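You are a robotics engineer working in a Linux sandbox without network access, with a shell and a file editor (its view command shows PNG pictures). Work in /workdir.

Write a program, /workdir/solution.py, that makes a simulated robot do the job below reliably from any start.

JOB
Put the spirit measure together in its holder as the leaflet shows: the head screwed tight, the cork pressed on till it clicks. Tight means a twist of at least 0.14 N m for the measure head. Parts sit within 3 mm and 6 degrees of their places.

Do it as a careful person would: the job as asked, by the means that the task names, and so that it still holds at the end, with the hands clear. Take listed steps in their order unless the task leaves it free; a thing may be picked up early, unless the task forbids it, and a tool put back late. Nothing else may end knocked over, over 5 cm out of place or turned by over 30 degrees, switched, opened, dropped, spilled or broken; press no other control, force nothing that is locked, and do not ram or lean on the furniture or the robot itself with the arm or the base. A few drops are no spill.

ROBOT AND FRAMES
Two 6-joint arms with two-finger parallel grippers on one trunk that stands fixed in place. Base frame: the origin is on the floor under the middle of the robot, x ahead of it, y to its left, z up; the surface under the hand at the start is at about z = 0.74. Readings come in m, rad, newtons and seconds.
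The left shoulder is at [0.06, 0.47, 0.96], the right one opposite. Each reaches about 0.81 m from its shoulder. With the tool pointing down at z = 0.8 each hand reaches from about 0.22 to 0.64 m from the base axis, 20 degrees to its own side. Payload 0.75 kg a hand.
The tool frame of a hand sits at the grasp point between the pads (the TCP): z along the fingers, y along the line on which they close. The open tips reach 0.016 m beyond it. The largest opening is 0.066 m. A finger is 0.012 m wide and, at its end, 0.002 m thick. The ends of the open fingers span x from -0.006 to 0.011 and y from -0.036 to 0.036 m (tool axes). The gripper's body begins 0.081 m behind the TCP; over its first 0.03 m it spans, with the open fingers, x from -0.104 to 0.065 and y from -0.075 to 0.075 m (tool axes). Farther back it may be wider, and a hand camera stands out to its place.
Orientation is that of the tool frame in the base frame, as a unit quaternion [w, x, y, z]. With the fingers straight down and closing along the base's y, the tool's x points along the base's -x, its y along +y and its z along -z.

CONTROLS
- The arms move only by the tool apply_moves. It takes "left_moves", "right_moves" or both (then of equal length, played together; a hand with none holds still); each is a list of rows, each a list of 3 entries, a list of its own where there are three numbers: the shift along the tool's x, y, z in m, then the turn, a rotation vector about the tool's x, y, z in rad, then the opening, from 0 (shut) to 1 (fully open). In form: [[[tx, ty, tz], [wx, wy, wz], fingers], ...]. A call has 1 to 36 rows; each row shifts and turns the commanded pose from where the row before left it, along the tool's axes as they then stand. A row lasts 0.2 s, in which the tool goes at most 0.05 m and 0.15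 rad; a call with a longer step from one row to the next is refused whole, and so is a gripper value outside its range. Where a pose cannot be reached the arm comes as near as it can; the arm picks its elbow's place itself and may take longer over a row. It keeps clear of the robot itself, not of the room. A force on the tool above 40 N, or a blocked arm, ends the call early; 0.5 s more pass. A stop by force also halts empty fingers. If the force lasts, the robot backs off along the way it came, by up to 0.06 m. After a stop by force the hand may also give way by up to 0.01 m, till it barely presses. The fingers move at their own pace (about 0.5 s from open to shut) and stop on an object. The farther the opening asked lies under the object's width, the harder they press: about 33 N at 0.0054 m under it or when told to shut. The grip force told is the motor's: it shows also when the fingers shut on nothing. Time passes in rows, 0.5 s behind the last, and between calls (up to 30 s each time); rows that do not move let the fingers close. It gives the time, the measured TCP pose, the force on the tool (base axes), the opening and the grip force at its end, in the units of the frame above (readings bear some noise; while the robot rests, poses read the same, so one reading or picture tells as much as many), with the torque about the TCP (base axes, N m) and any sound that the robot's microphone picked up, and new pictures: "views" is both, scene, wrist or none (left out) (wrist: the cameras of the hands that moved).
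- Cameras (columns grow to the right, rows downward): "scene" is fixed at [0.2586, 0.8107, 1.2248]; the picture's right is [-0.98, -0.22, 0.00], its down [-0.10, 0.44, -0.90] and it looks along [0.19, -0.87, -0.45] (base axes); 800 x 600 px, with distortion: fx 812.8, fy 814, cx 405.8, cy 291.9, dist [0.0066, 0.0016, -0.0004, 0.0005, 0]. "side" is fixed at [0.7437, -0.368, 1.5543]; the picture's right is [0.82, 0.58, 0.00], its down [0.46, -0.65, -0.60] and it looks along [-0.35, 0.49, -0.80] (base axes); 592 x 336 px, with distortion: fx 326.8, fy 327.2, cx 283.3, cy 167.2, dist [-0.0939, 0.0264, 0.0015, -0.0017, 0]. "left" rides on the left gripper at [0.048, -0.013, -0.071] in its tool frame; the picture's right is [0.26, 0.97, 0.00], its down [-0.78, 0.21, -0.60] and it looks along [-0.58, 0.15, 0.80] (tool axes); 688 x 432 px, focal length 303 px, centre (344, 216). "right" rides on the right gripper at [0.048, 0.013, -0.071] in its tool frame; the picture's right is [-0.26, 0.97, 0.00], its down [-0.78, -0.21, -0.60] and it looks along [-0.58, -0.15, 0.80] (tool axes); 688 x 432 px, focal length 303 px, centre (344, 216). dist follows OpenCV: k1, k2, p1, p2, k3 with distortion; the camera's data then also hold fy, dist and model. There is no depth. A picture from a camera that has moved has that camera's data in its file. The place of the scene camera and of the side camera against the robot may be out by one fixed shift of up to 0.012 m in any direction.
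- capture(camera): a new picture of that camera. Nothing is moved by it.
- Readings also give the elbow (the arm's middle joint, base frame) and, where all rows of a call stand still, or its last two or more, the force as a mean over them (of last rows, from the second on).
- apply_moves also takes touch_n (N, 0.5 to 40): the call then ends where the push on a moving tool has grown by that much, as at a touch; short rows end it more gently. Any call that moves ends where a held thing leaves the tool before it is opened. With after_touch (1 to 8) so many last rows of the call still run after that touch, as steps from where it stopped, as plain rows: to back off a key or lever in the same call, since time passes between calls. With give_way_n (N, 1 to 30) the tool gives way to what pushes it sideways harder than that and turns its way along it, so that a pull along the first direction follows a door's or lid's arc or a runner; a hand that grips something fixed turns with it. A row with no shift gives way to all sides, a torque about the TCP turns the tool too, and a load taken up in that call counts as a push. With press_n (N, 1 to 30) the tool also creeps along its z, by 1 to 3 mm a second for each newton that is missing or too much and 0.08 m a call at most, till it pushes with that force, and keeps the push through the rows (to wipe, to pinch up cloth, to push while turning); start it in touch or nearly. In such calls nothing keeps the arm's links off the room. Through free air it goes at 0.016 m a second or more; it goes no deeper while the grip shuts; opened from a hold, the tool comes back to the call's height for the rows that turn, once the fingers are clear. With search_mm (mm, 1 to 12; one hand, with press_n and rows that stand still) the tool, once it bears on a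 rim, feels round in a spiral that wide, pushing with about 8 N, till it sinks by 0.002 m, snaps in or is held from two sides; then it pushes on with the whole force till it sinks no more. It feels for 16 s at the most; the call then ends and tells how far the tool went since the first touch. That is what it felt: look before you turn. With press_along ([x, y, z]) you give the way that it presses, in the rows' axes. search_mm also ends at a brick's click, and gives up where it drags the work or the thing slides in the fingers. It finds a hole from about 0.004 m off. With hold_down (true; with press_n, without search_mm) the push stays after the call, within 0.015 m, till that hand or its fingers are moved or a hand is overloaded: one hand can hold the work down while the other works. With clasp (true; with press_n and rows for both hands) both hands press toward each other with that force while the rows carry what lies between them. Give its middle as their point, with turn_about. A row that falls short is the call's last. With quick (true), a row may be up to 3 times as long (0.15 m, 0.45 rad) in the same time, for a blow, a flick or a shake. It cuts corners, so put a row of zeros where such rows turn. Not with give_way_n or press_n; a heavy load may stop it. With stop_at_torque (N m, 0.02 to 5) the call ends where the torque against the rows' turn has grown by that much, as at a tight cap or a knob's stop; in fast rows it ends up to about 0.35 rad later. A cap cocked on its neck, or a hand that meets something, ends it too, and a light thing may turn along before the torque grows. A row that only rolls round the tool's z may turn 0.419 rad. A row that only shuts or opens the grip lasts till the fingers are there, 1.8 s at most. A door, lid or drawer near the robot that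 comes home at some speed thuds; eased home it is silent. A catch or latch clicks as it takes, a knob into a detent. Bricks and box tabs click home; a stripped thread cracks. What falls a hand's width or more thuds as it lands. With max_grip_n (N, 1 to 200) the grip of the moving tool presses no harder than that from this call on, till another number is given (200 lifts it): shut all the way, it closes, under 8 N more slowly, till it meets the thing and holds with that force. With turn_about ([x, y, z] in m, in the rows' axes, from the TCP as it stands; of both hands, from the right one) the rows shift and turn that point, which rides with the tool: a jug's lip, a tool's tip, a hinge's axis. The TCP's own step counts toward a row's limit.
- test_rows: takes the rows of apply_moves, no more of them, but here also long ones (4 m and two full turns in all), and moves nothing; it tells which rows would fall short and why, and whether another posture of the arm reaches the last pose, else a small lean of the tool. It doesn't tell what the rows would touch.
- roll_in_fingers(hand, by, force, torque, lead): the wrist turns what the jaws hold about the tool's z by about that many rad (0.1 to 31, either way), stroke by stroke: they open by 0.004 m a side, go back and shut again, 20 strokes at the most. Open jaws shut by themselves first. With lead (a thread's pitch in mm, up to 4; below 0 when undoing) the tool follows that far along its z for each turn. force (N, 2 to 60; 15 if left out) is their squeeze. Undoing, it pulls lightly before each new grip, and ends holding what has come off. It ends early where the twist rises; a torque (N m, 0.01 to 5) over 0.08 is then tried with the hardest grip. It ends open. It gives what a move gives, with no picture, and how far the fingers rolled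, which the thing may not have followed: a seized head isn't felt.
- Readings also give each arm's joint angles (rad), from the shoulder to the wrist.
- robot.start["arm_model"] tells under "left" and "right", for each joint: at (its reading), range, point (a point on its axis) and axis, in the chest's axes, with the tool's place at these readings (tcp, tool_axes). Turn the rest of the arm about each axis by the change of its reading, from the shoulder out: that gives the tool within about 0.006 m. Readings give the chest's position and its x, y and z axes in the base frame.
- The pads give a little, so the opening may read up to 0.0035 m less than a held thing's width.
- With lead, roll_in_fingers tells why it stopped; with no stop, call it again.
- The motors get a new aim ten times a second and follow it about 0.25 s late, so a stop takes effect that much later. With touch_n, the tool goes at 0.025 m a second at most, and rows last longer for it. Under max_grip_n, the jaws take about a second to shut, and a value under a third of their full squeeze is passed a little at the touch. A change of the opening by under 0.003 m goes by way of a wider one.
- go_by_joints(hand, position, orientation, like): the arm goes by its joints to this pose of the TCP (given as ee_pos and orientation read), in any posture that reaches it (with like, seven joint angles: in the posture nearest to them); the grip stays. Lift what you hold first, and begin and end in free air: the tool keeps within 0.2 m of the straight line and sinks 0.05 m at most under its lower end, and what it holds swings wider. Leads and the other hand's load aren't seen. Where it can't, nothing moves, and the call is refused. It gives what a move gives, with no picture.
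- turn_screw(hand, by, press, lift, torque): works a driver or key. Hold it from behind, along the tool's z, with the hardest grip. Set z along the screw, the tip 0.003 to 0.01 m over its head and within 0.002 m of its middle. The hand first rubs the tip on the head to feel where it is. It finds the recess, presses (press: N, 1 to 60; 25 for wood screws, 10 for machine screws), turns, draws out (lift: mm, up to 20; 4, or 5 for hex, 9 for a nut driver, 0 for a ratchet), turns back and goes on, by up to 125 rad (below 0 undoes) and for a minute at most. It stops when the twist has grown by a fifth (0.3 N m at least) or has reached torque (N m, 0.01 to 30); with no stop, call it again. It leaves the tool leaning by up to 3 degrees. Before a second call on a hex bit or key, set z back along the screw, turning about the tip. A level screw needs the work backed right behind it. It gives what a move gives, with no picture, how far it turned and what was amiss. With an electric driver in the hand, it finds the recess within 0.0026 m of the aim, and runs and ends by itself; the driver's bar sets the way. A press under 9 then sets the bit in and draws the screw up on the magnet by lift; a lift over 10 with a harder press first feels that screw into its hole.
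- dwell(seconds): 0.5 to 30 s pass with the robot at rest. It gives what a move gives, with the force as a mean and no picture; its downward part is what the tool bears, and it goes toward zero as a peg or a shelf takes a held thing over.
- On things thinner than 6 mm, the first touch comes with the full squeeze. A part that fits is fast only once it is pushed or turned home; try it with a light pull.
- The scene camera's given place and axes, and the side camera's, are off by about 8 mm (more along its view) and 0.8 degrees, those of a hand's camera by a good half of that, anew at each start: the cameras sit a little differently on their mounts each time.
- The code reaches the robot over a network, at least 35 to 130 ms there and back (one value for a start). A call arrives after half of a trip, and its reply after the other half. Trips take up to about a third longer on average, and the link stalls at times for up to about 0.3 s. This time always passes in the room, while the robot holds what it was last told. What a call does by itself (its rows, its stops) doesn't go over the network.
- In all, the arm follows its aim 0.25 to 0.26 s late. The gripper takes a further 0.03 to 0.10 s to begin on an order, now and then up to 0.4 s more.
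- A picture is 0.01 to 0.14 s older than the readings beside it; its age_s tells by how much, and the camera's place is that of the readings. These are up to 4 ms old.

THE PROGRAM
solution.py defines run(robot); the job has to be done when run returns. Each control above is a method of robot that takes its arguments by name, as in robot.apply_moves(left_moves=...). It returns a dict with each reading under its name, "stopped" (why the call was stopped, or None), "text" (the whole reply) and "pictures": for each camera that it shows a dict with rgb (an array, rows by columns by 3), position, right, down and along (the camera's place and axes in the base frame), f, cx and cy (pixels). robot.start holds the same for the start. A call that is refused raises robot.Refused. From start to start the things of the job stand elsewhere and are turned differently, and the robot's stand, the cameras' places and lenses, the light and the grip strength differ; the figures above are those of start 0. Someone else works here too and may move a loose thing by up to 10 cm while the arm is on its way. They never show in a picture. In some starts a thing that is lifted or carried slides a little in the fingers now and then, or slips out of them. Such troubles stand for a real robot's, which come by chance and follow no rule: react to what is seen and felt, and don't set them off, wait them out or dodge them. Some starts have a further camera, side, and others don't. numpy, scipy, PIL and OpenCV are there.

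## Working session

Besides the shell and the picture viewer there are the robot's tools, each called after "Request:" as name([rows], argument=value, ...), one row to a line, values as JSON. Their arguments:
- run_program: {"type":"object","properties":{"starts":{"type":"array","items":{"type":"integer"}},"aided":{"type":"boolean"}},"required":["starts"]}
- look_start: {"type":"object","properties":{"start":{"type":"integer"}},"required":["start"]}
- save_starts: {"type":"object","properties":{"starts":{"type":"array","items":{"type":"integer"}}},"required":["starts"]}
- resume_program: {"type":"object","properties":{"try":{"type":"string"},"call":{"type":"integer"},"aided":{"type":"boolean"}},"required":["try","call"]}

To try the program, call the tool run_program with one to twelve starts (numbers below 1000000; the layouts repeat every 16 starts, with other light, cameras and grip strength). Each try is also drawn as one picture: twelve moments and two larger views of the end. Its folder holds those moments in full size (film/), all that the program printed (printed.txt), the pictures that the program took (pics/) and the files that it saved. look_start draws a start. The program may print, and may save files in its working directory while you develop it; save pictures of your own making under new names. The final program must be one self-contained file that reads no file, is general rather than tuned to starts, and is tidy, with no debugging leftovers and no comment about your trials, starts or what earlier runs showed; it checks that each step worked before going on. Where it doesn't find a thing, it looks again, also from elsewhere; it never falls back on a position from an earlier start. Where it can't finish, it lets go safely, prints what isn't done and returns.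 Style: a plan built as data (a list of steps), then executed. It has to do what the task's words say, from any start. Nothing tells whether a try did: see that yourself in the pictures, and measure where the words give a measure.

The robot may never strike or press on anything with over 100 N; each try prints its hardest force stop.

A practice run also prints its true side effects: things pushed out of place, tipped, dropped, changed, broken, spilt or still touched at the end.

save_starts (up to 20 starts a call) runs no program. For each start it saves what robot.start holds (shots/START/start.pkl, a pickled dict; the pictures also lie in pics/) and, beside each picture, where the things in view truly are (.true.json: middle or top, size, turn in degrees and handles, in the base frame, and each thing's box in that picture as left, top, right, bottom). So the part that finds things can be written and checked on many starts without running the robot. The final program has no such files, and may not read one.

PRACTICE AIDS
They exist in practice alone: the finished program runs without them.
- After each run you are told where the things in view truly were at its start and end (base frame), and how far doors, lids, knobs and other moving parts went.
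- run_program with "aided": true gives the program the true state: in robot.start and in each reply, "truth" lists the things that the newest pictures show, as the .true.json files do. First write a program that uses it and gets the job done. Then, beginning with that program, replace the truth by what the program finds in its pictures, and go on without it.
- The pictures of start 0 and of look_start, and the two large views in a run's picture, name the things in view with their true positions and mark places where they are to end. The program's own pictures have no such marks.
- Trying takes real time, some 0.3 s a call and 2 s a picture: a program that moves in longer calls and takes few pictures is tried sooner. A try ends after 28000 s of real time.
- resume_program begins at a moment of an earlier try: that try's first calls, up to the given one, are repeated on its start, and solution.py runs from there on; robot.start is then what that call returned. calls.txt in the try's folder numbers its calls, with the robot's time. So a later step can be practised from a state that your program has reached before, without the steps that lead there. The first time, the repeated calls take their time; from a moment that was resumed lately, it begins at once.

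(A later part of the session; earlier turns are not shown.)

```bash
cd /workdir; cat src/80_plan.py src/82_watch.py src/95_job.py
```

```text
# ---------------------------------------------------------------- choosing grips

@dataclass(frozen=True)
class Part:
    """How a part is held and put in; in millimetres and newtons, and heights are those of its lower end."""
    name: str
    grip: float      # how far up the part the fingers take it
    depth: float     # how far beyond the TCP they touch it
    width: float     # what the jaws then read
    squeeze: float
    base: str        # what it goes on
    seat: float      # where it ends, above that base
    release: float   # above the seat: where it is let go,
    mouth: float     # where the fit gets close,
    clear: float     # where it is clear of everything,
    proud: float     # and how high it may be seen to stand when it is in


PAD = 3.0
TILTS = np.arange(0.1, 1.25, 0.125)
HEADINGS = np.arange(36) * np.pi / 18
HOVER = 0.010
BACK_OFF = 0.07


@dataclass
class Choice:
    """An arm, and its tool's pose in the part's frame."""
    cost: float
    arm: Arm
    grasp: np.ndarray


def pad_point(part):
    return np.array([PAD, 0, part.depth]) * MM


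def grasp_of(part, heading, tilt):
    turn = pointing(heading, tilt)
    return pose(turn, UP * part.grip * MM - turn @ pad_point(part))


def jaws_for(part):
    return min(OPENING, (part.width + 22) * MM)


def backed(tool, by):
    return shifted(tool, -by * tool[:3, 2])


def strain(cell, arm, part, tool, rise, ignore, caution=1.0):
    """The cost of working at a tool pose that is left upward and backward; the finger ends may near what is ignored."""
    poses = [tool, shifted(tool, UP * rise), backed(tool, BACK_OFF)]
    slack = min(leeway(arm.joints_for(one)) for one in poses)
    if slack < 0.2 * caution - 0.18:
        return np.inf
    cloud = hand_cloud(arm.side, round(jaws_for(part) / MM))
    ends = cloud[:, 2] > -0.012
    room = cell.distance(apply(tool, cloud[ends]), ignore) + 0.004
    room = min(room, apply(tool, cloud[ends])[:, 2].min() - TABLE + 0.008)
    for one in (tool, shifted(tool, UP * 0.03), backed(tool, 0.035), backed(tool, BACK_OFF)):
        room = min(room, cell.distance(apply(one, cloud[~ends]), [part.name]))
    if room < 0.006 * caution:
        return np.inf
    askew = wrap(bearing(-tool[:3, 0] + tool[:3, 2]) - bearing(tool[:3, 3] - arm.shoulder))
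    return np.exp(-slack / 0.1) + 2 * np.exp(-room / 0.008) + 0.05 * askew ** 2 + 2 * tool[2, 1] ** 2


def over_holder(cell, frame):
    return norm((frame - cell.places["holder"])[:2, 3]) < 0.045


def best_choice(cell, part, seat, caution):
    """The best way to take a part from where it is to a seat, or without one just to lift it; None if there is no way."""
    place, best = cell.places[part.name], None
    under = [part.name, "table"] + ["board"] * (part.name == "seal") + cell.built * over_holder(cell, place)
    release = shifted(place, UP * 0.02) if seat is None else shifted(seat, UP * part.release * MM)
    rise = 0.0 if seat is None else (part.clear - part.release) * MM + HOVER + 0.005
    for arm, tilt in [(arm, tilt) for arm in cell.arms for tilt in TILTS]:
        headings = HEADINGS if place[2, 2] > 0.45 else [bearing(place[2, :3]) + np.pi]
        grasps = [grasp_of(part, heading, tilt) for heading in headings]
        taking = np.array([strain(cell, arm, part, place @ grasp, 0.04, under, caution) for grasp in grasps])
        if taking.min() < np.inf:
            putting = np.array([strain(cell, arm, part, release @ grasp_of(part, heading, tilt), rise,
                                       cell.built + [part.name, "table"], caution) for heading in HEADINGS])
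            costs = taking[:, None] + putting + 0.5 * (tilt - 0.3) ** 2
            if part.name == "body" and seat is not None:
                costs[np.abs(wrap(HEADINGS - np.array(headings)[:, None], np.pi)) > 0.09] = np.inf
            if costs.min() < (best.cost if best else np.inf):
                best = Choice(costs.min(), arm, grasps[costs.min(1).argmin()])
    return best


def choose(cell, part, seat):
    """The best choice there is, if need be with less room to spare."""
    for caution in (1.0, 0.6, 0.3):
        choice = best_choice(cell, part, seat, caution)
        if choice:
            return choice
    return None


def hemmed_in(cell, part):
    """Whether a part stands in the holder's way, or will be hard to get at once the parts before it are in."""
    if norm((cell.places[part.name] - cell.places["holder"])[:2, 3]) > 0.12:
        return False
    later = copy.copy(cell)
    later.places, later.built = dict(cell.places), list(cell.built)
    for earlier in itertools.takewhile(lambda other: other is not part, PARTS.values()):
        later.places[earlier.name] = seat_of(later, earlier)
        later.built.append(earlier.name)
    return over_holder(cell, cell.places[part.name]) or not best_choice(later, part, seat_of(later, part), 1.0)


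def seat_of(cell, part):
    return cell.places[part.base] @ pose(None, UP * part.seat * MM)
# ---------------------------------------------------------------- watching the work

NUDGE = [0.001] * 3 + [0.004] * 3
SWAY = [0.0005, 0.0005, 0.0002, 0.004, 0.004, 0.004]
SHOWN = 0.3
CLOSE_UP = {"spring": "coil"}
SPIN = {"spring": 0.3}
PHASES = {"body": (0, -0.15, 0.15, -0.3, 0.3), "spring": (0, 2.1, 4.2)}
SIZE_DOUBT = 0.02
HANGING = {"seal": (0.25, 0.5, 0.75, 1.0), "spring": (0.25,), "chamber": (0.12,), "body": (0.12,)}


def turned(frame, turn, centre=None):
    """A pose turned by a rotation vector in the room's axes, about a point or else about its own origin."""
    centre = frame[:3, 3] if centre is None else centre
    return pose(rotation(turn) @ frame[:3, :3], centre + rotation(turn) @ (frame[:3, 3] - centre))


def lean_of(frame):
    return float(np.arccos(np.clip(frame[2, 2], -1, 1)))


def sight_up(cell, arm, name):
    """Correct a loose part's place by a picture from the hand that is about to take it."""
    picture, frame = cell.picture(arm.side), cell.places[name]
    keep("sight_up", cell, name=name, pictures=[picture])  #D
    turns = span(0.15, 0.05) if lean_of(frame) > 1.2 else [0]
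    frames = [turned(frame, UP * turn) for turn in turns]

    def fitted(start):
        def moved(x):
            return shifted(turned(start, UP * x[3]), x[:3])

        x, _, tally = fit(lambda x: [sight_of(picture, name, moved(x), cell.places)],
                          [0.002, 0.002, 0.0007, 0.05 if len(turns) > 1 else 1e-4], [5, 4, 3, 2])
        return share(tally) * min(1, 0.5 + np.mean(tint_match(name, moved(x), np.zeros((1, 3)), picture))), moved(x)

    starts = [max(sweep(name, frames, within, 0.001, [picture], 2.0, cell.places), key=lambda pair: pair[0])[1]
              for within in (0, 0.002, 0.005, 0.012)]
    score, place = max(map(fitted, starts), key=lambda pair: pair[0])
    log("  sight", name, round(score, 2), np.round((place - frame)[:3, 3] * 1e3, 1))  #D
    if score < SHOWN:
        raise Lost(name, frame[:3, 3])
    cell.places[name] = place


def lined_up(picture, anchors, others):
    """The picture, with its camera shifted so that the anchors show where they are known to be."""
    shifts = lattice(span(0.003, 0.0005), span(0.003, 0.0005), [0])
    agreement = np.zeros(len(shifts))
    for name, frame in anchors.items():
        sight = sight_of(picture, name, frame, others).trace()
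        agreement += sight.match(shifts, 1.5)[0] if len(sight.points) else 0
    best = shifts[np.argmax(agreement * (1 - 0.1 * (shifts ** 2).sum(1) / 0.003 ** 2))]
    return picture.moved(picture.pose @ pose(None, -best))


def steadied(pictures, built, solid):
    """The pictures, with their cameras so placed that the assembly shows where it is known to be.

    Each camera may be slightly off, and the body may have moved in the holder, which counts as a move of them all.
    """
    anchors = {name: frame for name, frame in built.items() if name in ("holder", "body", "head")}
    pictures = [lined_up(picture, anchors, solid) for picture in pictures]
    foot = built.get("body", built["holder"])

    def views(x, swayed):
        sway = foot @ twist(x[:6] * swayed) @ inverse(foot)
        return [picture.moved(sway @ shifted(turned(picture.pose, nudge[3:], foot[:3, 3] + UP * 0.07), nudge[:3]))
                for picture, nudge in zip(pictures, x[6:].reshape(-1, 6))]

    def sights(x):
        return [sight_of(view, name, frame, solid) for name, frame in anchors.items() for view in views(x, name != "holder")]

    x, _, tally = fit(sights, SWAY + NUDGE * len(pictures), [4, 3, 2, 2])
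    keep("anchors", None, sights=sights(x))  #D
    log("  anchors", " ".join("%d/%d" % tuple(t) for t in tally), end="")  #D
    return views(x, True)


def observe(cell, name, guesses, shifts, pictures):
    """The pose of a part at the assembly, and how well it shows; it is near one of some guesses, likeliest the first."""
    keep("observe", cell, name=name, guesses=guesses, shifts=shifts, pictures=pictures)  #D
    built = {other: cell.places[other] for other in cell.built if other != name}
    solid = {other: frame for other, frame in built.items() if other != "spring"}
    pictures = steadied(pictures, built, {**solid, name: guesses[0]})
    shape = CLOSE_UP.get(name, name)

    def oddness(frame, shift):
        lean = np.arccos(min(1, frame[:3, 2] @ guesses[0][:3, 2]))
        spin = abs(rotation_vector(guesses[0][:3, :3].T @ frame[:3, :3])[2]) * (name == "body")
        return 8 * np.minimum(np.linalg.norm(shift, axis=-1), 0.008) + 0.15 * min(0.4, lean) + 0.4 * spin

    def fitted(start):
        def frame_at(x):
            return shifted(turned(start, start[:3, :3] @ x[3:6], middle(name, start)), x[:3])

        def sights(x):
            frame = frame_at(x)
            return [sight_of(view, shape, shifted(frame, (middle(name, start) - view.pose[:3, 3]) * nearer), solid)
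                    for view, nearer in zip(pictures, x[6:])]

        sigma = [0.002] * 3 + [0.03, 0.03, SPIN.get(name, 1e-4)] + [SIZE_DOUBT] * len(pictures)
        x, _, tally = fit(sights, sigma, [3, 2, 2, 2] if shape == name else [2, 1.5, 1.5])
        weights = np.minimum(tally[:, 1], 40) + 1e-9
        score = weights @ [share(one) for one in tally] / weights.sum()
        return score - oddness(frame_at(x), frame_at(x)[:3, 3] - guesses[0][:3, 3]), score, frame_at(x), tally, sights(x), x

    scores = np.array([scan(shape, guess, shifts, pictures, 1.5, solid) - oddness(guess, shifts) for guess in guesses])
    order = np.unravel_index(np.argsort(-scores, None)[:300], scores.shape)
    starts = peaks([(scores[i, j], shifted(guesses[i], shifts[j])) for i, j in zip(*order)], 4, 0.002)
    _, score, frame, tally, sights, x = max(map(fitted, starts + guesses[:1]), key=lambda result: result[0])
    keep("overlay", cell, name=name, sights=sights)  #D
    log(" |", name, round(score, 2), " ".join("%d/%d" % tuple(t) for t in tally), "moved", np.round((frame - guesses[0])[:3, 3] * 1e3, 1), "axis", frame[:2, 2].round(2), "size", (x[6:] * 100).round(1))  #D
    return frame, score


def watch(cell, arm, name, frame):
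    """Take the other hand to where its camera sees a part from the side, across this hand's line of sight."""
    observer, target = arm.partner, frame[:3, 3] + frame[:3, 2] * HEIGHT[name] / 4
    across = unit(np.cross(target - arm.camera_at(arm.q)[:3, 3], UP))

    def promise(q):
        ray = target - observer.camera_at(q)[:3, 3]
        return (across @ unit(ray * (1, 1, 0.5))) ** 4 / (ray @ ray)

    def worth(q):
        view = copy.copy(observer.view)
        view.cover, view.postures = view.cover.copy(), {arm: (arm.q, arm.width), observer: (q, OPENING)}
        view.update()
        built = {other: cell.places[other] for other in cell.built}
        sights = [sight_of(view, other, place, {**built, name: frame}).trace()
                  for other, place in ((name, frame), (PARTS[name].base, built[PARTS[name].base]))]
        return promise(q) * np.prod([np.sqrt(np.abs(sight.normals[:, 0]).sum() + 1) for sight in sights])

    options = sorted(cell.viewpoints(observer, target, (0.16, 0.33), 600, (0.3, 1.3)), key=promise)[-25:]
    if not options:
        raise Trouble(f"the {observer.side} hand cannot watch the {name}")
    cell.travel(observer, max(options, key=worth), OPENING)
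    log("  watch", len(options), np.round(observer.camera_at(observer.q)[:3, 3] - target, 2), "own", np.round(arm.camera_at(arm.q)[:3, 3] - target, 2))  #D


def phases(name, frames):
    """Guesses for a part's pose, each at the turns about its axis that would show."""
    return [frame @ pose(about_z(turn)) for frame in frames for turn in PHASES.get(name, [0])]


def measure_load(cell, arm, slid=0.008, leant=0.3, trust=1.0):
    """See how the part sits in the hand, at the assembly; it may have slid and leant that far.

    A small change, which may be noise, is taken over only as far as it is trusted.
    """
    pictures = [cell.picture(side) for side in (arm.side, arm.partner.side)]
    tool, name = arm.tool_at(pictures[0].q), arm.load
    before, pads = tool @ arm.held, apply(tool, pad_point(PARTS[name]))
    guesses = [turned(before, tool[:3, 1] * lean, pads) for lean in sorted(span(leant, 0.06), key=abs)]
    shifts = lattice(span(slid, 0.001), span(0.002, 0.001), span(slid, 0.001)) @ tool[:3, :3].T
    frame, score = observe(cell, name, phases(name, guesses), shifts, pictures)
    audit(cell, name, frame, cell.robot.last)  #D
    if score > SHOWN:
        same = apart(before, frame)[0] < 0.0025 and before[:3, 2] @ frame[:3, 2] > np.cos(0.07)
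        arm.held = inverse(tool) @ (between(before, frame, trust) if same else frame)
    return score > SHOWN


def measure_seated(cell, part):
    """See how a part that was let go sits in the assembly, or hangs on its rim; None if it doesn't show there."""
    seat, pictures = seat_of(cell, part), [cell.picture(side) for side in SIDES]
    square = pose(cell.places[part.name][:3, :3] if part.name == "body" else seat[:3, :3], seat[:3, 3])
    heights = np.arange(30 if part.name == "spring" else -10, part.mouth + 3) * MM
    results = [observe(cell, part.name, phases(part.name, [square]), lattice(span(0.002, 0.001), span(0.002, 0.001), heights), pictures)]
    if part.name in HANGING and (results[0][1] < 0.45 or part.name == "seal"):
        top = shifted(seat, UP * (part.mouth - 2) * MM)
        guesses = [turned(top, about_z(way)[:, 0] * lean) for lean in HANGING[part.name] for way in HEADINGS[::2]]
        results.append(observe(cell, part.name, [top] + guesses, lattice(*[span(0.006, 0.0012)] * 3), pictures))
    frame, score = max(results, key=lambda result: result[1])
    audit(cell, part.name, frame, cell.robot.last)  #D
    return frame if score > SHOWN else None
# ---------------------------------------------------------------- the job

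BODY = Part("body", 78, 4, 17.1, 200, "holder", 8, 0, 11, 14, 4)
SPRING = Part("spring", 16.5, 11, 10.5, 20, "body", 46, 40, 48, 48, 20)
PLUNGER = Part("plunger", 38, 9, 10.6, 200, "body", 55, 14, 27, 39, 5)
SEAL = Part("seal", 2.5, 12.5, 40.5, 3, "body", 46, 30, 48, 55, 38)
CHAMBER = Part("chamber", 26, 6, 40.5, 20, "body", 50.5, -0.5, 5, 50, 3.5)
HEAD = Part("head", 15, 6, 49.8, 200, "body", 85, 0, 9, 16, 4.5)
CORK = Part("cork", 13, 10, 23, 200, "head", 26, 3, 25, 25, 3)
PARTS = {part.name: part for part in (BODY, SPRING, PLUNGER, SEAL, CHAMBER, HEAD, CORK)}

PLAN = [
    ("find the holder and the parts", survey),
    ("clear the holder", clear_holder),
    ("stand the body in the holder", fit_part, BODY),
    ("drop the spring in", fit_part, SPRING),
    ("put the plunger in", fit_part, PLUNGER),
    ("lay the seal in", fit_part, SEAL),
    ("put the chamber on", fit_part, CHAMBER),
    ("put the head on", fit_part, HEAD),
    ("screw the head tight", screw_tight, HEAD),
    ("press the cork on", press_on, CORK),
]


def leave(cell):
    """Put down what a hand still holds, and take both hands clear."""
    for arm in cell.arms:
        try:
            if arm.load:
                if over_holder(cell, arm.tool @ arm.held):
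                    lift_to(cell, arm, PARTS[arm.load], PARTS[arm.load].clear * MM + HOVER)
                put_down(cell, arm)
            elif arm.jaws == 0:
                withdraw(arm, HEAD)
            cell.park(arm)
        except Exception as trouble:
            log(traceback.format_exc())  #D
            print(f"The {arm.side} hand stays where it is: {trouble}.")


def run(robot):
    cell = Cell(robot)
    cell = begin(robot)  #D
    for number, (_, action, *arguments) in enumerate(PLAN):
        if checkpoint(cell, number): continue  #D
        try:
            action(cell, *arguments)
        except Exception as trouble:
            log(traceback.format_exc())  #D
            print(f"Stopped: {trouble}. Not done: {'; '.join(step[0] for step in PLAN[number:])}.")
            break
    else:
        print("The measure is put together.")
        checkpoint(cell, len(PLAN)); probe(cell)  #D
    leave(cell)
    print("t", cell.arms[0].reply["time"], "cpu", round(time.process_time()))  #D
```

```bash
cd /workdir; cat src/85_actions.py src/87_fasten.py
```

```text
# ---------------------------------------------------------------- taking and putting

# Where to try after meeting a rim: millimetres along and across the fingers, and the turn in radians.
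TRIES = [(0, 0, 0), (0, 0, 0), (1, 0, 0.04), (-1, 0, -0.04), (0, 0.7, -0.04), (0, -0.7, 0.04), (0, 0, 0)]


def take(cell, part, choice):
    """Go up to a part along the fingers, grip it and lift it."""
    arm, name, pads = choice.arm, part.name, pad_point(part)
    cell.park(arm.partner)
    cell.travel(arm, arm.joints_for(backed(cell.places[name] @ choice.grasp, BACK_OFF)), jaws_for(part))
    sight_up(cell, arm, name)
    arm.follow([arm.joints_for(backed(cell.places[name] @ choice.grasp, back)) for back in (0.056, 0.042, 0.03)])
    sight_up(cell, arm, name)
    tool = cell.places[name] @ choice.grasp
    arrived = arm.creep(apply(tool, pads), pads, tool[:3, 2], 0.9 * MM)
    if arrived:
        held = inverse(arm.tool) @ cell.places[name]
        arm.grip(0, part.squeeze)
    log("  grip", name, arrived, arm.width, arm.reply[arm.side + "_grip_force"])  #D
    if not arrived or abs(arm.width - part.width * MM) > 0.003:
        withdraw(arm, part)
        raise Lost(name, cell.places[name][:3, 3])
    arm.load, arm.load_width = name, arm.width
    arm.held = shifted(held, [0, -apply(held, UP * part.grip * MM)[1], 0])
    del cell.places[name]
    arm.slide(arm.tool[:3, 3] + UP * 0.035, TCP)


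def withdraw(arm, part):
    """Open the hand and draw it back along the fingers."""
    arm.release(jaws_for(part))
    arm.slide(backed(arm.tool, BACK_OFF)[:3, 3], TCP, 0.012)


def square_tool(cell, arm, part, stay):
    """The tool's pose that has the held part square on its seat, turned as suits the arm; it would rather stay as it is."""
    seat = seat_of(cell, part)
    seen = seat[:3, :3].T @ (arm.tool @ arm.held)[:3, :3]
    now = np.arctan2(seen[1, 0] - seen[0, 1], seen[0, 0] + seen[1, 1])
    turns = np.array([0, np.pi]) if part.name == "body" else now + HEADINGS
    tools = [seat @ pose(about_z(turn)) @ inverse(arm.held) for turn in turns]
    rise = (part.clear - part.release) * MM + HOVER
    costs = np.array([strain(cell, arm, part, shifted(tool, UP * part.release * MM), rise, cell.built + ["table"], 0.6)
                      for tool in tools]) + stay * (np.abs(wrap(turns - now)) > 0.1)
    if not np.isfinite(costs.min()):
        raise BadGrip(f"the {part.name} sits badly in the hand")
    return tools[costs.argmin()]


def height_of(cell, arm, part):
    """How far the held part is above its seat."""
    return (arm.tool @ arm.held - seat_of(cell, part))[2, 3]


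def lift_to(cell, arm, part, height):
    """Raise the held part straight up to a height over its seat."""
    for _ in range(12):
        rest = height - height_of(cell, arm, part)
        if rest < 0.002:
            return
        arm.slide(apply(arm.tool, arm.held[:3, 3]) + UP * min(rest, 0.012), arm.held[:3, 3], 0.004)


def carry(cell, arm, part, stay):
    """Bring the held part to hang clear over its seat, and the other hand to watch it."""
    tool = shifted(square_tool(cell, arm, part, stay), UP * (part.clear * MM + HOVER))
    cell.travel(arm, arm.joints_for(tool))
    watch(cell, arm, part.name, tool @ arm.held)
    measure_load(cell, arm)


def line_up(cell, arm, part, height, turn):
    """Hold the part square over its seat, at some height and with a slight turn."""
    for k in range(6):
        tool = turned(square_tool(cell, arm, part, 2.0), UP * turn, seat_of(cell, part)[:3, 3])
        tool = shifted(tool, UP * height)
        distance, angle = apart(arm.tool, tool)
        askew = rotation_vector(tool[:3, :3] @ arm.tool[:3, :3].T)
        if distance < 0.005 and abs(askew[2]) < 0.01 and norm(askew[:2]) < 0.025:
            break
        if angle > 0.4:
            lift_to(cell, arm, part, part.clear * MM + HOVER)
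            carry(cell, arm, part, 2.0)
        else:
            arm.follow([arm.joints_for(between(arm.tool, tool, share)) for share in (0.5, 1)])
            if angle > 0.06:
                measure_load(cell, arm, 0.004, 0.12, 0.6)
    log("  line_up", k, askew.round(3), "tilt", round(np.arccos(-arm.tool[2, 2]), 2))  #D


def let_down(cell, arm, part, centre):
    """Lower the held part over a centre, until it is where it is let go or bears on something with a few newtons."""
    end, before, waited = arm.held[:3, 3], np.inf, 0
    arm.slide(apply(arm.tool, end) - UP * MM, end)
    slack = arm.aim[2, 3] - height_of(cell, arm, part)
    trace = []  #D
    for _ in range(60):
        height, miss = height_of(cell, arm, part), (centre - apply(arm.tool, end)) * (1, 1, 0)
        above, inside = height > (part.mouth + 1.5) * MM, height < (part.mouth - 3) * MM
        if above and height < before - 0.3 * MM:
            before, slack = height, arm.aim[2, 3] - height
        spare = (0.013 if above else 0.008) - (slack + height - arm.aim[2, 3])
        trace.append(np.r_[-miss[:2], height, slack + height - arm.aim[2, 3]] * 1e3)  #D
        waited = waited + 1 if spare < MM else 0
        if height < (part.release + 1.5) * MM or waited > 4:
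            break
        step = 2.2 if inside else 1.2 if norm(miss) < 0.7 * MM else 0.5
        if inside:
            miss *= max(0, 1 - 0.8 * MM / (norm(miss) + 1e-9))
        elif waited:
            miss += about_z(1.6 * waited)[:, 0] * MM
        arm.send([shifted(arm.aim, 0.7 * miss - UP * np.clip(spare, 0, step * MM))], free=False)
    log("  down", len(trace), " ".join("%.1f,%.1f,%.0f,%.0f" % tuple(t) for t in trace[::len(trace) // 7 + 1] + trace[-1:]))  #D


def is_in(cell, arm, part):
    """Whether the held part is seen to have gone past the rim, and not to have given way in the fingers."""
    depth, lean = (8, 0.3) if part.name == "seal" else (3, 0.15)
    if height_of(cell, arm, part) > (part.mouth - depth - 1) * MM:
        return False
    shown = measure_load(cell, arm, 0.006, 0.3, 0.3) or part.name == "spring"
    return shown and height_of(cell, arm, part) < (part.mouth - depth) * MM and lean_of(arm.tool @ arm.held) < lean


def insert(cell, arm, part):
    """Put the held part in, down to where it is let go. Where it meets the rim, lift it and try a little to the side."""
    seat, near, blocked = seat_of(cell, part)[:3, 3], (part.mouth + 9) * MM, 0
    for attempt, (along, across, turn) in enumerate(TRIES):
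        height = near if attempt and not blocked else part.clear * MM + HOVER
        line_up(cell, arm, part, height, turn * (part.name == "body"))
        centre = seat + (along * np.cross(arm.tool[:3, 1], UP) + across * arm.tool[:3, 1]) * MM
        if height_of(cell, arm, part) < near + 0.004 or arm.creep(centre + UP * near, arm.held[:3, 3], -UP, 1.2 * MM):
            measure_load(cell, arm, 0.004, 0.12, 0.6)
            arm.creep(centre + UP * (part.mouth + 5) * MM, arm.held[:3, 3], -UP, 0.7 * MM)
            let_down(cell, arm, part, centre)
            done = is_in(cell, arm, part)
            log("  in", done, np.round((arm.tool @ arm.held - seat_of(cell, part))[:3, 3] * 1e3, 1), "axis", (arm.tool @ arm.held)[:2, 2].round(2), "t", arm.reply["time"])  #D
            if done:
                return
        else:
            blocked += 1
        lift_to(cell, arm, part, max(near, height_of(cell, arm, part) + 0.005))
        measure_load(cell, arm, trust=0.6)
        if blocked > 1:
            break
    raise BadGrip(f"the {part.name} does not go in")


def put_down(cell, arm):
    """Stand the held part on a free place of the table, or lay it there if the hand cannot hold it upright."""
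    part, here = PARTS[arm.load], arm.tool[:3, 3]
    spots = [standing(*spot) for spot in lattice(np.arange(0.32, 0.58, 0.04), span(0.32, 0.04))]
    spots.sort(key=lambda spot: 0.1 * norm(spot[:3, 3] - here) - min(0.08, cell.distance(spot[None, :3, 3] + UP * 0.02, ["table"])))
    for held in (arm.held, inverse(grasp_of(part, 0, 0.3))):
        tools = [spot @ pose(about_z(turn)) @ inverse(held) for spot in spots[:12] for turn in HEADINGS[::2]]
        costs = [strain(cell, arm, part, tool, 0.03, ["table"], 0.6) for tool in tools]
        if min(costs) < np.inf:
            break
    tool = tools[np.argmin(costs)]
    lowest = min(apply(tool @ arm.held, cloud)[:, 2].min() for cloud in SHAPES[part.name].clouds)
    tool = shifted(tool, UP * max(0, TABLE - lowest))
    cell.travel(arm, arm.joints_for(shifted(tool, UP * 0.035)))
    arm.follow([arm.joints_for(shifted(tool, UP * height)) for height in (0.025, 0.015)])
    arm.creep(apply(tool, arm.held[:3, 3]) - UP * 1.5 * MM, arm.held[:3, 3], -UP, 0.002)
    place = arm.tool @ arm.held
    log("PUT DOWN", part.name, place[:3, 3], place[:2, 2])  #D
    cell.places[part.name] = standing(*place[:2, 3], bearing(place[:3, 0]))
    withdraw(arm, part)


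def persist(cell, attempt, failure):
    """Repeat an attempt until it succeeds, looking for any part that gets lost on the way."""
    for _ in range(5):
        try:
            if attempt():
                return
        except Lost as lost:
            log("LOST", lost.name)  #D
            recover(cell, lost.name, lost.near)
    raise Trouble(failure)


def set_aside(cell, part):
    """Move a part to a free place."""
    choice = choose(cell, part, None)
    if not choice:
        raise Trouble(f"the {part.name} cannot be reached")
    take(cell, part, choice)
    put_down(cell, choice.arm)


def clear_holder(cell):
    """Set aside whatever stands too near the holder."""
    def attempt():
        for part in PARTS.values():
            if part.name != "body" and hemmed_in(cell, part):
                set_aside(cell, part)
        return True

    persist(cell, attempt, "the holder cannot be cleared")


def is_seated(cell, part, frame):
    off = (frame - seat_of(cell, part))[:3, 3]
    return norm(off[:2]) < 0.004 and off[2] < part.proud * MM and lean_of(frame) < 0.2


def bring(cell, part):
    """Take a part from where it is and put it in, down to where it is let go. Gives the arm, or None if it isn't there yet."""
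    choice = choose(cell, part, seat_of(cell, part))
    if not choice:
        set_aside(cell, part)
        return None
    arm = choice.arm
    log("FIT", part.name, arm.side, round(choice.cost, 2), "tilt", round(np.arccos(-choice.grasp[2, 2]), 2), "t", arm.reply["time"])  #D
    take(cell, part, choice)
    try:
        if over_holder(cell, arm.tool @ arm.held):
            lift_to(cell, arm, part, part.clear * MM + HOVER)
        carry(cell, arm, part, 0.0)
        insert(cell, arm, part)
    except BadGrip as trouble:
        log("BAD GRIP", trouble)  #D
        lift_to(cell, arm, part, part.clear * MM + HOVER)
        put_down(cell, arm)
        return None
    except Lost:
        log("SLIPPED")  #D
        if not over_holder(cell, arm.tool @ arm.held):
            raise
    return arm


def let_go(cell, arm, part):
    """Let go of a part at the assembly, and see where it comes to rest. True if it sits in its place."""
    seat, cell.places[part.name] = seat_of(cell, part), arm.tool @ arm.held
    flipped = seat[:3, 0] @ cell.places[part.name][:3, 0] < 0
    sunk = part.name == "spring" and height_of(cell, arm, part) < (part.mouth - 2) * MM
    withdraw(arm, part)
    frame = measure_seated(cell, part)
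    for _ in range(2):
        if frame is None and not sunk:
            watch(cell, arm, part.name, shifted(seat, UP * 0.01))
            frame = measure_seated(cell, part)
    log("SEATED", None if frame is None else (np.round((frame - seat)[:3, 3] * 1e3, 1), round(lean_of(frame), 2)))  #D
    if frame is not None and not is_seated(cell, part, frame):
        cell.places[part.name] = frame
        return False
    if frame is None and part.name != "spring":
        raise Lost(part.name, seat[:3, 3])
    if frame is None and not sunk and find_again(cell, part.name, seat[:3, 3]):
        return False
    cell.places[part.name] = seat @ pose(about_z(np.pi * flipped))
    return True


def fit_part(cell, part):
    """Put a part in its place, over again until it is seen to sit there; the spring sinks out of sight."""
    def attempt():
        arm = bring(cell, part)
        return arm is not None and let_go(cell, arm, part)

    persist(cell, attempt, f"the {part.name} does not stay in its place")
    cell.built.append(part.name)
# ---------------------------------------------------------------- screwing and pressing

THREAD = 0.004
FREE_TURN = 13.5
TIGHT = 0.3
STROKE_STEP = 0.02
RUN_UP = 8


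def steer(arm, goal, gain):
    """The commanded pose, corrected toward a pose of the tool in all but its height."""
    turn = rotation_vector(goal[:3, :3] @ arm.tool[:3, :3].T)
    return shifted(turned(arm.aim, gain * turn), gain * (goal - arm.tool)[:3, 3] * (1, 1, 0))


def clicked(arm):
    """Whether the last thing heard was a part snapping on, rather than popping off."""
    return max(arm.heard.rfind("snap"), arm.heard.rfind("click")) > arm.heard.rfind("pop")


def press_home(cell, arm):
    """Press the held part straight down, ever harder, until it clicks."""
    goal = arm.tool
    start = arm.force  #D
    for count in range(16):
        if clicked(arm) or not arm.send([arm.pushing(steer(arm, goal, 0.6), arm.held[:3, 3], -UP * 1.3)], free=False):
            break
        log("  press", count, np.round((arm.tool - goal)[:3, 3] * 1e3, 1), round(height_of(cell, arm, CORK) * 1e3, 1), arm.force - start, notes(arm.reply))  #D


def press_on(cell, part):
    """Put a part on and press it, over again until it has clicked and stays."""
    def attempt():
        arm = bring(cell, part)
        if arm is None:
            return False
        if arm.load:
            press_home(cell, arm)
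        seated = let_go(cell, arm, part)
        log("CLICKED", arm.heard)  #D
        return seated and clicked(arm)

    for arm in cell.arms:
        arm.heard = ""
    persist(cell, attempt, f"the {part.name} does not click")
    cell.built.append(part.name)


def stroke_plan(cell, part):
    """The arm and the tool's poses for the longest clockwise stroke round the seated part, in that part's frame."""
    best, place = (-np.inf, None, None), cell.places[part.name]
    for arm in cell.arms:
        for tilt in TILTS[:5]:
            costs = np.array([strain(cell, arm, part, place @ grasp_of(part, heading, tilt), 0.01, cell.built) for heading in HEADINGS])
            for first, count in lattice(np.arange(36), np.arange(4, 12)).astype(int):
                worth = 0.2 * count - costs[(first - np.arange(count + 1)) % 36].max() - tilt
                if worth > best[0]:
                    headings = HEADINGS[first] - np.arange(0, count * HEADINGS[1], STROKE_STEP)
                    best = worth, arm, [grasp_of(part, heading, tilt) for heading in headings]
    if best[1] is None:
        raise Trouble(f"the {part.name} cannot be turned")
    return best[1:]


class Wrench:
    """A hand that turns a seated part in strokes; `total` is how far it has turned it."""

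    def __init__(self, cell, part):
        self.arm, grasps = stroke_plan(cell, part)
        self.part, self.total, self.offset, self.at = part, 0.0, np.zeros(3), 0
        arm = self.arm
        log("SCREW", arm.side, len(grasps), "tilt", round(np.arccos(-grasps[0][2, 2]), 2), "t", arm.reply["time"])  #D
        cell.park(arm.partner)
        cell.travel(arm, arm.joints_for(backed(cell.places[part.name] @ grasps[0], BACK_OFF)), OPENING)
        arm.follow([arm.joints_for(backed(cell.places[part.name] @ grasps[0], back)) for back in (0.056, 0.042, 0.03)])
        seat = cell.places[part.name]
        sight_up(cell, arm, part.name)
        tools = [cell.places[part.name] @ grasp for grasp in grasps]
        cell.places[part.name], self.centre = seat, apply(tools[0], pad_point(part))
        arm.grip(OPENING)
        if not arm.creep(self.centre, pad_point(part), tools[0][:3, 2], 2 * MM):
            raise Trouble(f"the hand does not get round the {part.name}")
        path = np.array([arm.joints_for(tool) for tool in tools])
        leads = BACKLASH * np.tanh(np.gradient(path, axis=0) / (0.05 * STROKE_STEP))
        self.ahead, self.back = ([forward(q) for q in path + DROOP + sign * leads] for sign in (1, -1))

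    def play(self, aims, **options):
        return self.arm.send([shifted(aim, self.offset) for aim in aims], free=False, **options)

    def miss(self):
        sunk = THREAD * min(1, self.total / 17)
        return self.centre - UP * sunk - apply(self.arm.tool, pad_point(self.part))

    def twist(self):
        return self.arm.reply[self.arm.side + "_moment"][2]

    def regrip(self):
        """Open, go back to where a stroke begins, with a run-up that takes up the joints' friction, and shut."""
        self.arm.release(OPENING)
        self.play(self.back[self.at::-6] + self.back[:1] + self.ahead[:RUN_UP + 1:RUN_UP // 2])
        for k in range(8):
            if norm(self.miss()) < 1.3 * MM:
                break
            self.offset += 0.7 * self.miss()
            self.play([self.ahead[RUN_UP]])
        self.at = RUN_UP
        self.arm.send([self.arm.aim], jaws=0, free=False)
        log("  regrip", k, "offset", np.round(self.offset * 1e3, 1), "miss", np.round(self.miss() * 1e3, 1), "w", self.arm.width, "m", self.twist())  #D

    def turn(self, steps, **options):
        """Go on through some steps of the stroke, bearing down a little. False if that was stopped."""
        before = self.arm.tool
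        free = self.play([shifted(self.ahead[step], -UP * min(0.005, 0.0003 * (step - RUN_UP))) for step in steps], **options)
        turn = -rotation_vector(self.arm.tool[:3, :3] @ before[:3, :3].T)[2]
        self.total += turn
        self.at = steps[-1] if free else int(np.clip(self.at + turn / STROKE_STEP, 0, steps[-1]))
        log("  turn %.3f %.2f" % (turn, self.total), "m", self.arm.reply[self.arm.side + "_moment"], "f", self.arm.force, "w", self.arm.width, "miss", np.round(self.miss() * 1e3, 1), "lead", (self.arm.lead * 1e3).round(), notes(self.arm.reply))  #D
        return free

    def stroke(self, brisk):
        """Turn briskly by so much at most, and then by small steps that feel the twist. True once it is tight."""
        self.regrip()
        if abs(self.arm.width - self.part.width * MM) > 0.003:
            raise Trouble(f"the hand gets no grip on the {self.part.name}")
        end = min(len(self.ahead), RUN_UP + int(brisk / STROKE_STEP))
        steps = [step for step in [RUN_UP + 1, RUN_UP + 3, *range(RUN_UP + 6, len(self.ahead), 4)] if step < end]
        if steps and not self.turn(steps, stop_at_torque=0.35):
            return self.stroke(0)
        while self.at + 3 < len(self.ahead) and brisk < len(self.ahead) * STROKE_STEP:
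            if not self.turn(range(self.at + 1, self.at + 4)) or norm(self.miss()[:2]) > 0.005:
                break
            if self.twist() > TIGHT:
                self.turn([self.at] * 3)
                if self.twist() > TIGHT:
                    return True
        return False


def screw_tight(cell, part):
    """Turn the seated part clockwise, stroke by stroke, until it is tight, and see that it has gone down its thread."""
    wrench, seat = Wrench(cell, part), seat_of(cell, part)
    tight = any(wrench.stroke(FREE_TURN - wrench.total) for _ in range(30) if wrench.total < 2 * FREE_TURN)
    withdraw(wrench.arm, part)
    watch(cell, wrench.arm, part.name, seat)
    frame = measure_seated(cell, part)
    log("SCREWED", tight, wrench.total, None if frame is None else np.round((frame - seat)[:3, 3] * 1e3, 1))  #D
    if not tight or frame is None or (seat - frame)[2, 3] < THREAD / 2:
        raise Trouble(f"the {part.name} does not screw down tight")
    cell.places[part.name] = shifted(seat, -UP * THREAD)
```

```bash
cd /workdir; rm -f dev/PROBE; cat dev/hooks.py; cat dev/tail2.py; cat build.py; cat src/70_calibrate.py
```

```text
# ---- dev hooks (text is appended to the program)
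import sys,time,os,pickle,traceback; sys.path.insert(0,'/workdir/dev')
import rec,snap
np.set_printoptions(precision=4,suppress=True,linewidth=250)
_LOG=[None]; _K=[0]
def notes(r): return [l[:150] for l in r['text'].split('\n') if l and not l.startswith(('left_','right_','chest','time','truth')) and 'joints allow' not in l]
def log(*a,**k):
    if _LOG[0] is None: _LOG[0]=open('log.txt','w')
    print(*a,file=_LOG[0],flush=True,**k)
def keep(tag,cell,**kw):
    if tag in('overlay','anchors'): return
    _K[0]+=1; os.makedirs('keep',exist_ok=True)
    snap.dump(dict(kw,cell=cell,n=getattr(cell.robot,'n',0),time=cell.arms[0].reply['time']),f"keep/{_K[0]:03d}_{tag}_{kw.get('name','')}.pkl")
def begin(robot,source=None):
    """a fresh cell, or the checkpoint of an earlier try"""
    t=robot.start['time']; robot=rec.Recorder(robot)
    variant()
    if t<1: return Cell(robot)
    D=snap.checkpoint(t,robot.start,globals()); cell=D['cell']; cell.robot=robot
    for a in cell.arms: a.robot=robot; a.heard=''; a.read(robot.start)
    _FIRST[0]=D['step']; return cell
_FIRST=[0]
def checkpoint(cell,step):
    if step<=_FIRST[0]: return step<_FIRST[0]
    cell.arms[0].read(cell.robot.dwell(seconds=0.5)); cell.arms[1].read(cell.arms[0].reply); r=cell.arms[0].reply
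    keep('check',cell,name=str(step),step=step); log('CHECK step',step,'call',cell.robot.n,'t',r['time'],'cpu',round(time.process_time()))

def audit(cell,name,frame,r):
    T={t['name'].split()[-1]:t for t in r.get('truth') or [] if isinstance(t,dict)} if not isinstance(r.get('truth'),dict) else {t['name'].split()[-1]:t for t in r['truth']['things']}
    if name in T:
        t=T[name]; e=(middle(name,frame)-t['centre'])*1e3; b=(middle('body',cell.places['body'])-T['body']['centre'])*1e3 if 'body' in T and 'body' in cell.built else 0*e
        log('   TRUE',name,t['centre'],t['yaw'],t['tilt'],'err',e.round(1),'body err',b.round(1),T.get('body',{}).get('tilt'))
def variant(): pass
def probe(cell):
    """tighten further in small steps, to see the twist that was reached and the margin"""
    if not os.path.exists('/workdir/dev/PROBE'): return
    w=Wrench(cell,HEAD); w.arm.heard=''; w.regrip(); log('PROBE')
    for k in range(40):
        if w.at+2>=len(w.ahead): break
        ok=w.turn([w.at+1] if k<16 else [w.at+1,w.at+2])
        if k%6==0: audit(cell,'head',cell.places['head'],cell.robot.capture(camera=w.arm.side))
        if not ok or w.arm.width<.047 or norm(w.miss()[:2])>.005 or 'crack' in w.arm.heard: break
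    withdraw(w.arm,HEAD)
import glob,sys,re
parts=[open(f).read().strip('\n') for f in sorted(glob.glob('/workdir/src/*.py'))]
text='\n\n\n'.join(parts)+'\n'
hooks='''

def log(*a,**k): pass
def notes(r): pass
def audit(*a): pass
def keep(*a,**k): pass
'''
open('/workdir/dev/lib.py','w').write(text+hooks)
if len(sys.argv)>1:
    if sys.argv[1]!='final': text+='\n\n'+open('/workdir/dev/hooks.py').read()+'\n\n'+open(sys.argv[1]).read()
    else: text=''.join(l for l in text.splitlines(True) if not l.rstrip().endswith('#D'))
    open('/workdir/solution.py','w').write(text)
print(len(text.split('\n')),'lines')
# ---------------------------------------------------------------- calibration on the holder

ERROR_SIGMA = np.array([0.015, 0.015, 0.015, 0.04, 0.04, 0.04] + [0.005] * 3 + [0.008, 0.012, 0.006] + [0.005] * 3 + [0.01] * 3)
VIEW_NOISE = np.array([0.2 * MM] * 3 + [0.002] * 3)
VIEWS_PER_ARM = 6


def holder_guesses(pictures):
    """Where the holder may be, the likeliest place first."""
    tiles = [standing(*spot) for spot in lattice(np.arange(0.3, 0.7, 0.08), span(0.4, 0.08), np.arange(12) * np.pi / 12)]
    found = []
    for picture in pictures:
        for frame in peaks(sweep("holder", tiles, 0.04, 0.004, [picture], 2.0), 4, 0.03):
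            frame, _, tally = refine("holder", frame, [picture], [0.01] * 3 + [0.02, 0.02, 0.2], [5, 4, 3, 2])
            found.append((share(tally), standing(*frame[:2, 3], bearing(frame[:3, 0]))))
    return peaks(found, 5, 0.04)


def see_holder(picture, guess, reach):
    """The holder's pose in a hand camera's frame and its covariance, or None if it doesn't show."""
    turns = [guess @ pose(about_z(turn)) for turn in span(3 * reach, 0.06)]
    frames = [shifted(turned, UP * height) for turned in turns for height in span(reach / 3, 0.006)]
    best = None
    for frame in peaks(sweep("holder", frames, reach, 0.002, [picture], 2.5), 3, 0.002):
        frame, information, tally = refine("holder", frame, [picture], [0.02] * 3 + [0.1] * 3, [6, 5, 4, 3, 2, 2])
        if best is None or share(tally) > best[0]:
            best = share(tally), inverse(picture.pose) @ frame, np.linalg.inv(information) + np.diag(VIEW_NOISE ** 2)
    return best[1:] if best[0] > 0.5 else None


def see_fingers(arm, pictures):
    """How the camera sits on the hand, from the open fingers in its pictures, and the covariance of that."""
    def sights(x):
        return [Sight(picture, FINGER_EDGES[sign], inverse(arm.mount @ twist(x)) @ pose(None, (0, sign * OPENING / 2, 0)))
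                for picture in pictures for sign in (-1, 1)]

    shifts = lattice(span(0.013, 0.0008), span(0.013, 0.0008), span(0.014, 0.002))
    scores = 0
    for sight in sights(np.zeros(6)):
        scores = scores + sight.trace(10).match(shifts, 2.5)[0]
    starts = peaks([(scores[k], pose(None, -shifts[k])) for k in np.argsort(-scores)[:200]], 3, 0.003)
    fits = [fit(sights, ERROR_SIGMA[12:], [6, 4, 3, 2, 2], np.r_[start[:3, 3], 0, 0, 0]) for start in starts]
    x, information, _ = max(fits, key=lambda result: share(result[2]))
    return x, np.linalg.inv(information) * len(pictures)


def mismatch(camera, place, seen):
    off = inverse(camera @ seen) @ place
    return np.r_[off[:3, 3], rotation_vector(off[:3, :3])]


def whitener(covariance):
    return np.linalg.inv(np.linalg.cholesky(covariance))


class Calibration:
    """The errors of both arms, and the places of the things, that best explain all views of them."""

    def __init__(self, cell):
        self.cell, self.views, self.fingers = cell, [], {}
        self.information = np.diag(1 / np.tile(ERROR_SIGMA, 2) ** 2)

    def columns(self, arm):
        first = 18 * self.cell.arms.index(arm)
        return slice(first, first + 18)

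    def places(self, x):
        names = dict.fromkeys(view[1] for view in self.views)
        return {name: pose(about_z(turn) @ self.cell.places[name][:3, :3], self.cell.places[name][:3, 3] + (dx, dy, 0))
                for name, (dx, dy, turn) in zip(names, x[36:].reshape(-1, 3))}

    def residuals(self, x):
        places, rows = self.places(x), [x[:36] / np.tile(ERROR_SIGMA, 2), x[36:]]
        for arm, (mount, covariance) in self.fingers.items():
            rows.append(whitener(covariance) @ (x[self.columns(arm)][12:] - mount))
        cameras = {p: p.arm.camera_at(p.q, x[self.columns(p.arm)]) for p in {view[0] for view in self.views}}
        for picture, name, seen, weight in self.views:
            off = weight @ mismatch(cameras[picture], places[name], seen)
            rows.append(off * np.sqrt(np.log1p(off @ off / 16) / (off @ off / 16 + 1e-12)))
        return np.concatenate(rows)

    def solve(self):
        x = np.r_[self.cell.arms[0].errors, self.cell.arms[1].errors, np.zeros(3 * len({view[1] for view in self.views}))]
        result = least_squares(self.residuals, x, x_scale=0.01, max_nfev=12, ftol=1e-3)
        self.information = result.jac.T @ result.jac
        for arm in self.cell.arms:
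            arm.errors = result.x[self.columns(arm)]
        self.cell.places.update(self.places(result.x))

    def add_landmark(self, name, pictures):
        """Take in the views of a thing that stands on the table; its turn counts for nothing, its size for little."""
        for picture, frame, information, score in judge(name, self.cell.places[name], pictures, self.cell.places):
            if score > 0.4:
                eye = inverse(frame) @ picture.pose[:, 3]
                covariance = np.eye(6)
                covariance[:3, :3] = np.linalg.inv(information)[:3, :3] + np.outer(eye[:3], eye[:3]) * 0.02 ** 2
                covariance[:3, :3] += np.eye(3) * (0.4 * MM) ** 2
                self.views.append((picture, name, inverse(picture.pose) @ frame, whitener(covariance)))

    def next_view(self, arm, plain):
        """The viewpoint that tells the most; a plain one has the holder in the middle of the picture."""
        holder = self.cell.places["holder"]
        doubt = np.linalg.inv(self.information)[self.columns(arm), self.columns(arm)]

        def gain(q):
            seen = inverse(arm.camera_at(q)) @ holder
            slopes = slopes_of(lambda errors: mismatch(arm.camera_at(q, errors), holder, seen), arm.errors)
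            slopes = slopes / VIEW_NOISE[:, None] / (seen[2, 3] / 0.2) ** 2
            return np.linalg.slogdet(np.eye(6) + slopes @ doubt @ slopes.T)[1] - 0.7 * np.abs(q - arm.q).max()

        options = self.cell.viewpoints(arm, holder[:3, 3], (0.19, 0.32), 300, (0, 0.7), 0.1 if plain else 0.4)
        q = max(options, key=gain, default=None)
        if q is None:
            raise Trouble(f"the {arm.side} hand cannot look at the holder")
        return q

    def views_of(self, arm):
        return [view[0] for view in self.views if view[0].arm is arm]

    def add_view(self, arm):
        first = not self.views_of(arm)
        self.cell.travel(arm, self.next_view(arm, first))
        picture = self.cell.picture(arm.side)
        seen = see_holder(picture, self.cell.places["holder"], 0.05 if first else 0.02)
        if seen:
            self.views.append((picture, "holder", seen[0], whitener(seen[1])))
            self.fingers[arm] = see_fingers(arm, [view.masked(robot=False) for view in self.views_of(arm)[-4:]])
            self.solve()
            picture.update()
        return bool(seen)

    def run(self):
        """Find the holder, and look at it from all round with both hands."""
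        cell = self.cell
        for arm in cell.arms:
            arm.grip(OPENING)
        fixed = [cell.picture(name, shot) for name, shot in cell.robot.start["pictures"].items() if name not in SIDES]
        for guess in holder_guesses(fixed):
            cell.places["holder"] = guess
            arm = cell.arms[int(guess[1, 3] < 0)]
            cell.park(arm.partner)
            if any(self.add_view(arm) for _ in range(2)):
                break
        else:
            raise Trouble("the holder is not to be seen")
        for arm in (arm, arm.partner):
            cell.park(arm.partner)
            for _ in range(3 * VIEWS_PER_ARM):
                if len(self.views_of(arm)) < VIEWS_PER_ARM:
                    self.add_view(arm)
            if len(self.views_of(arm)) < VIEWS_PER_ARM:
                raise Trouble(f"the {arm.side} camera does not make out the holder")
```

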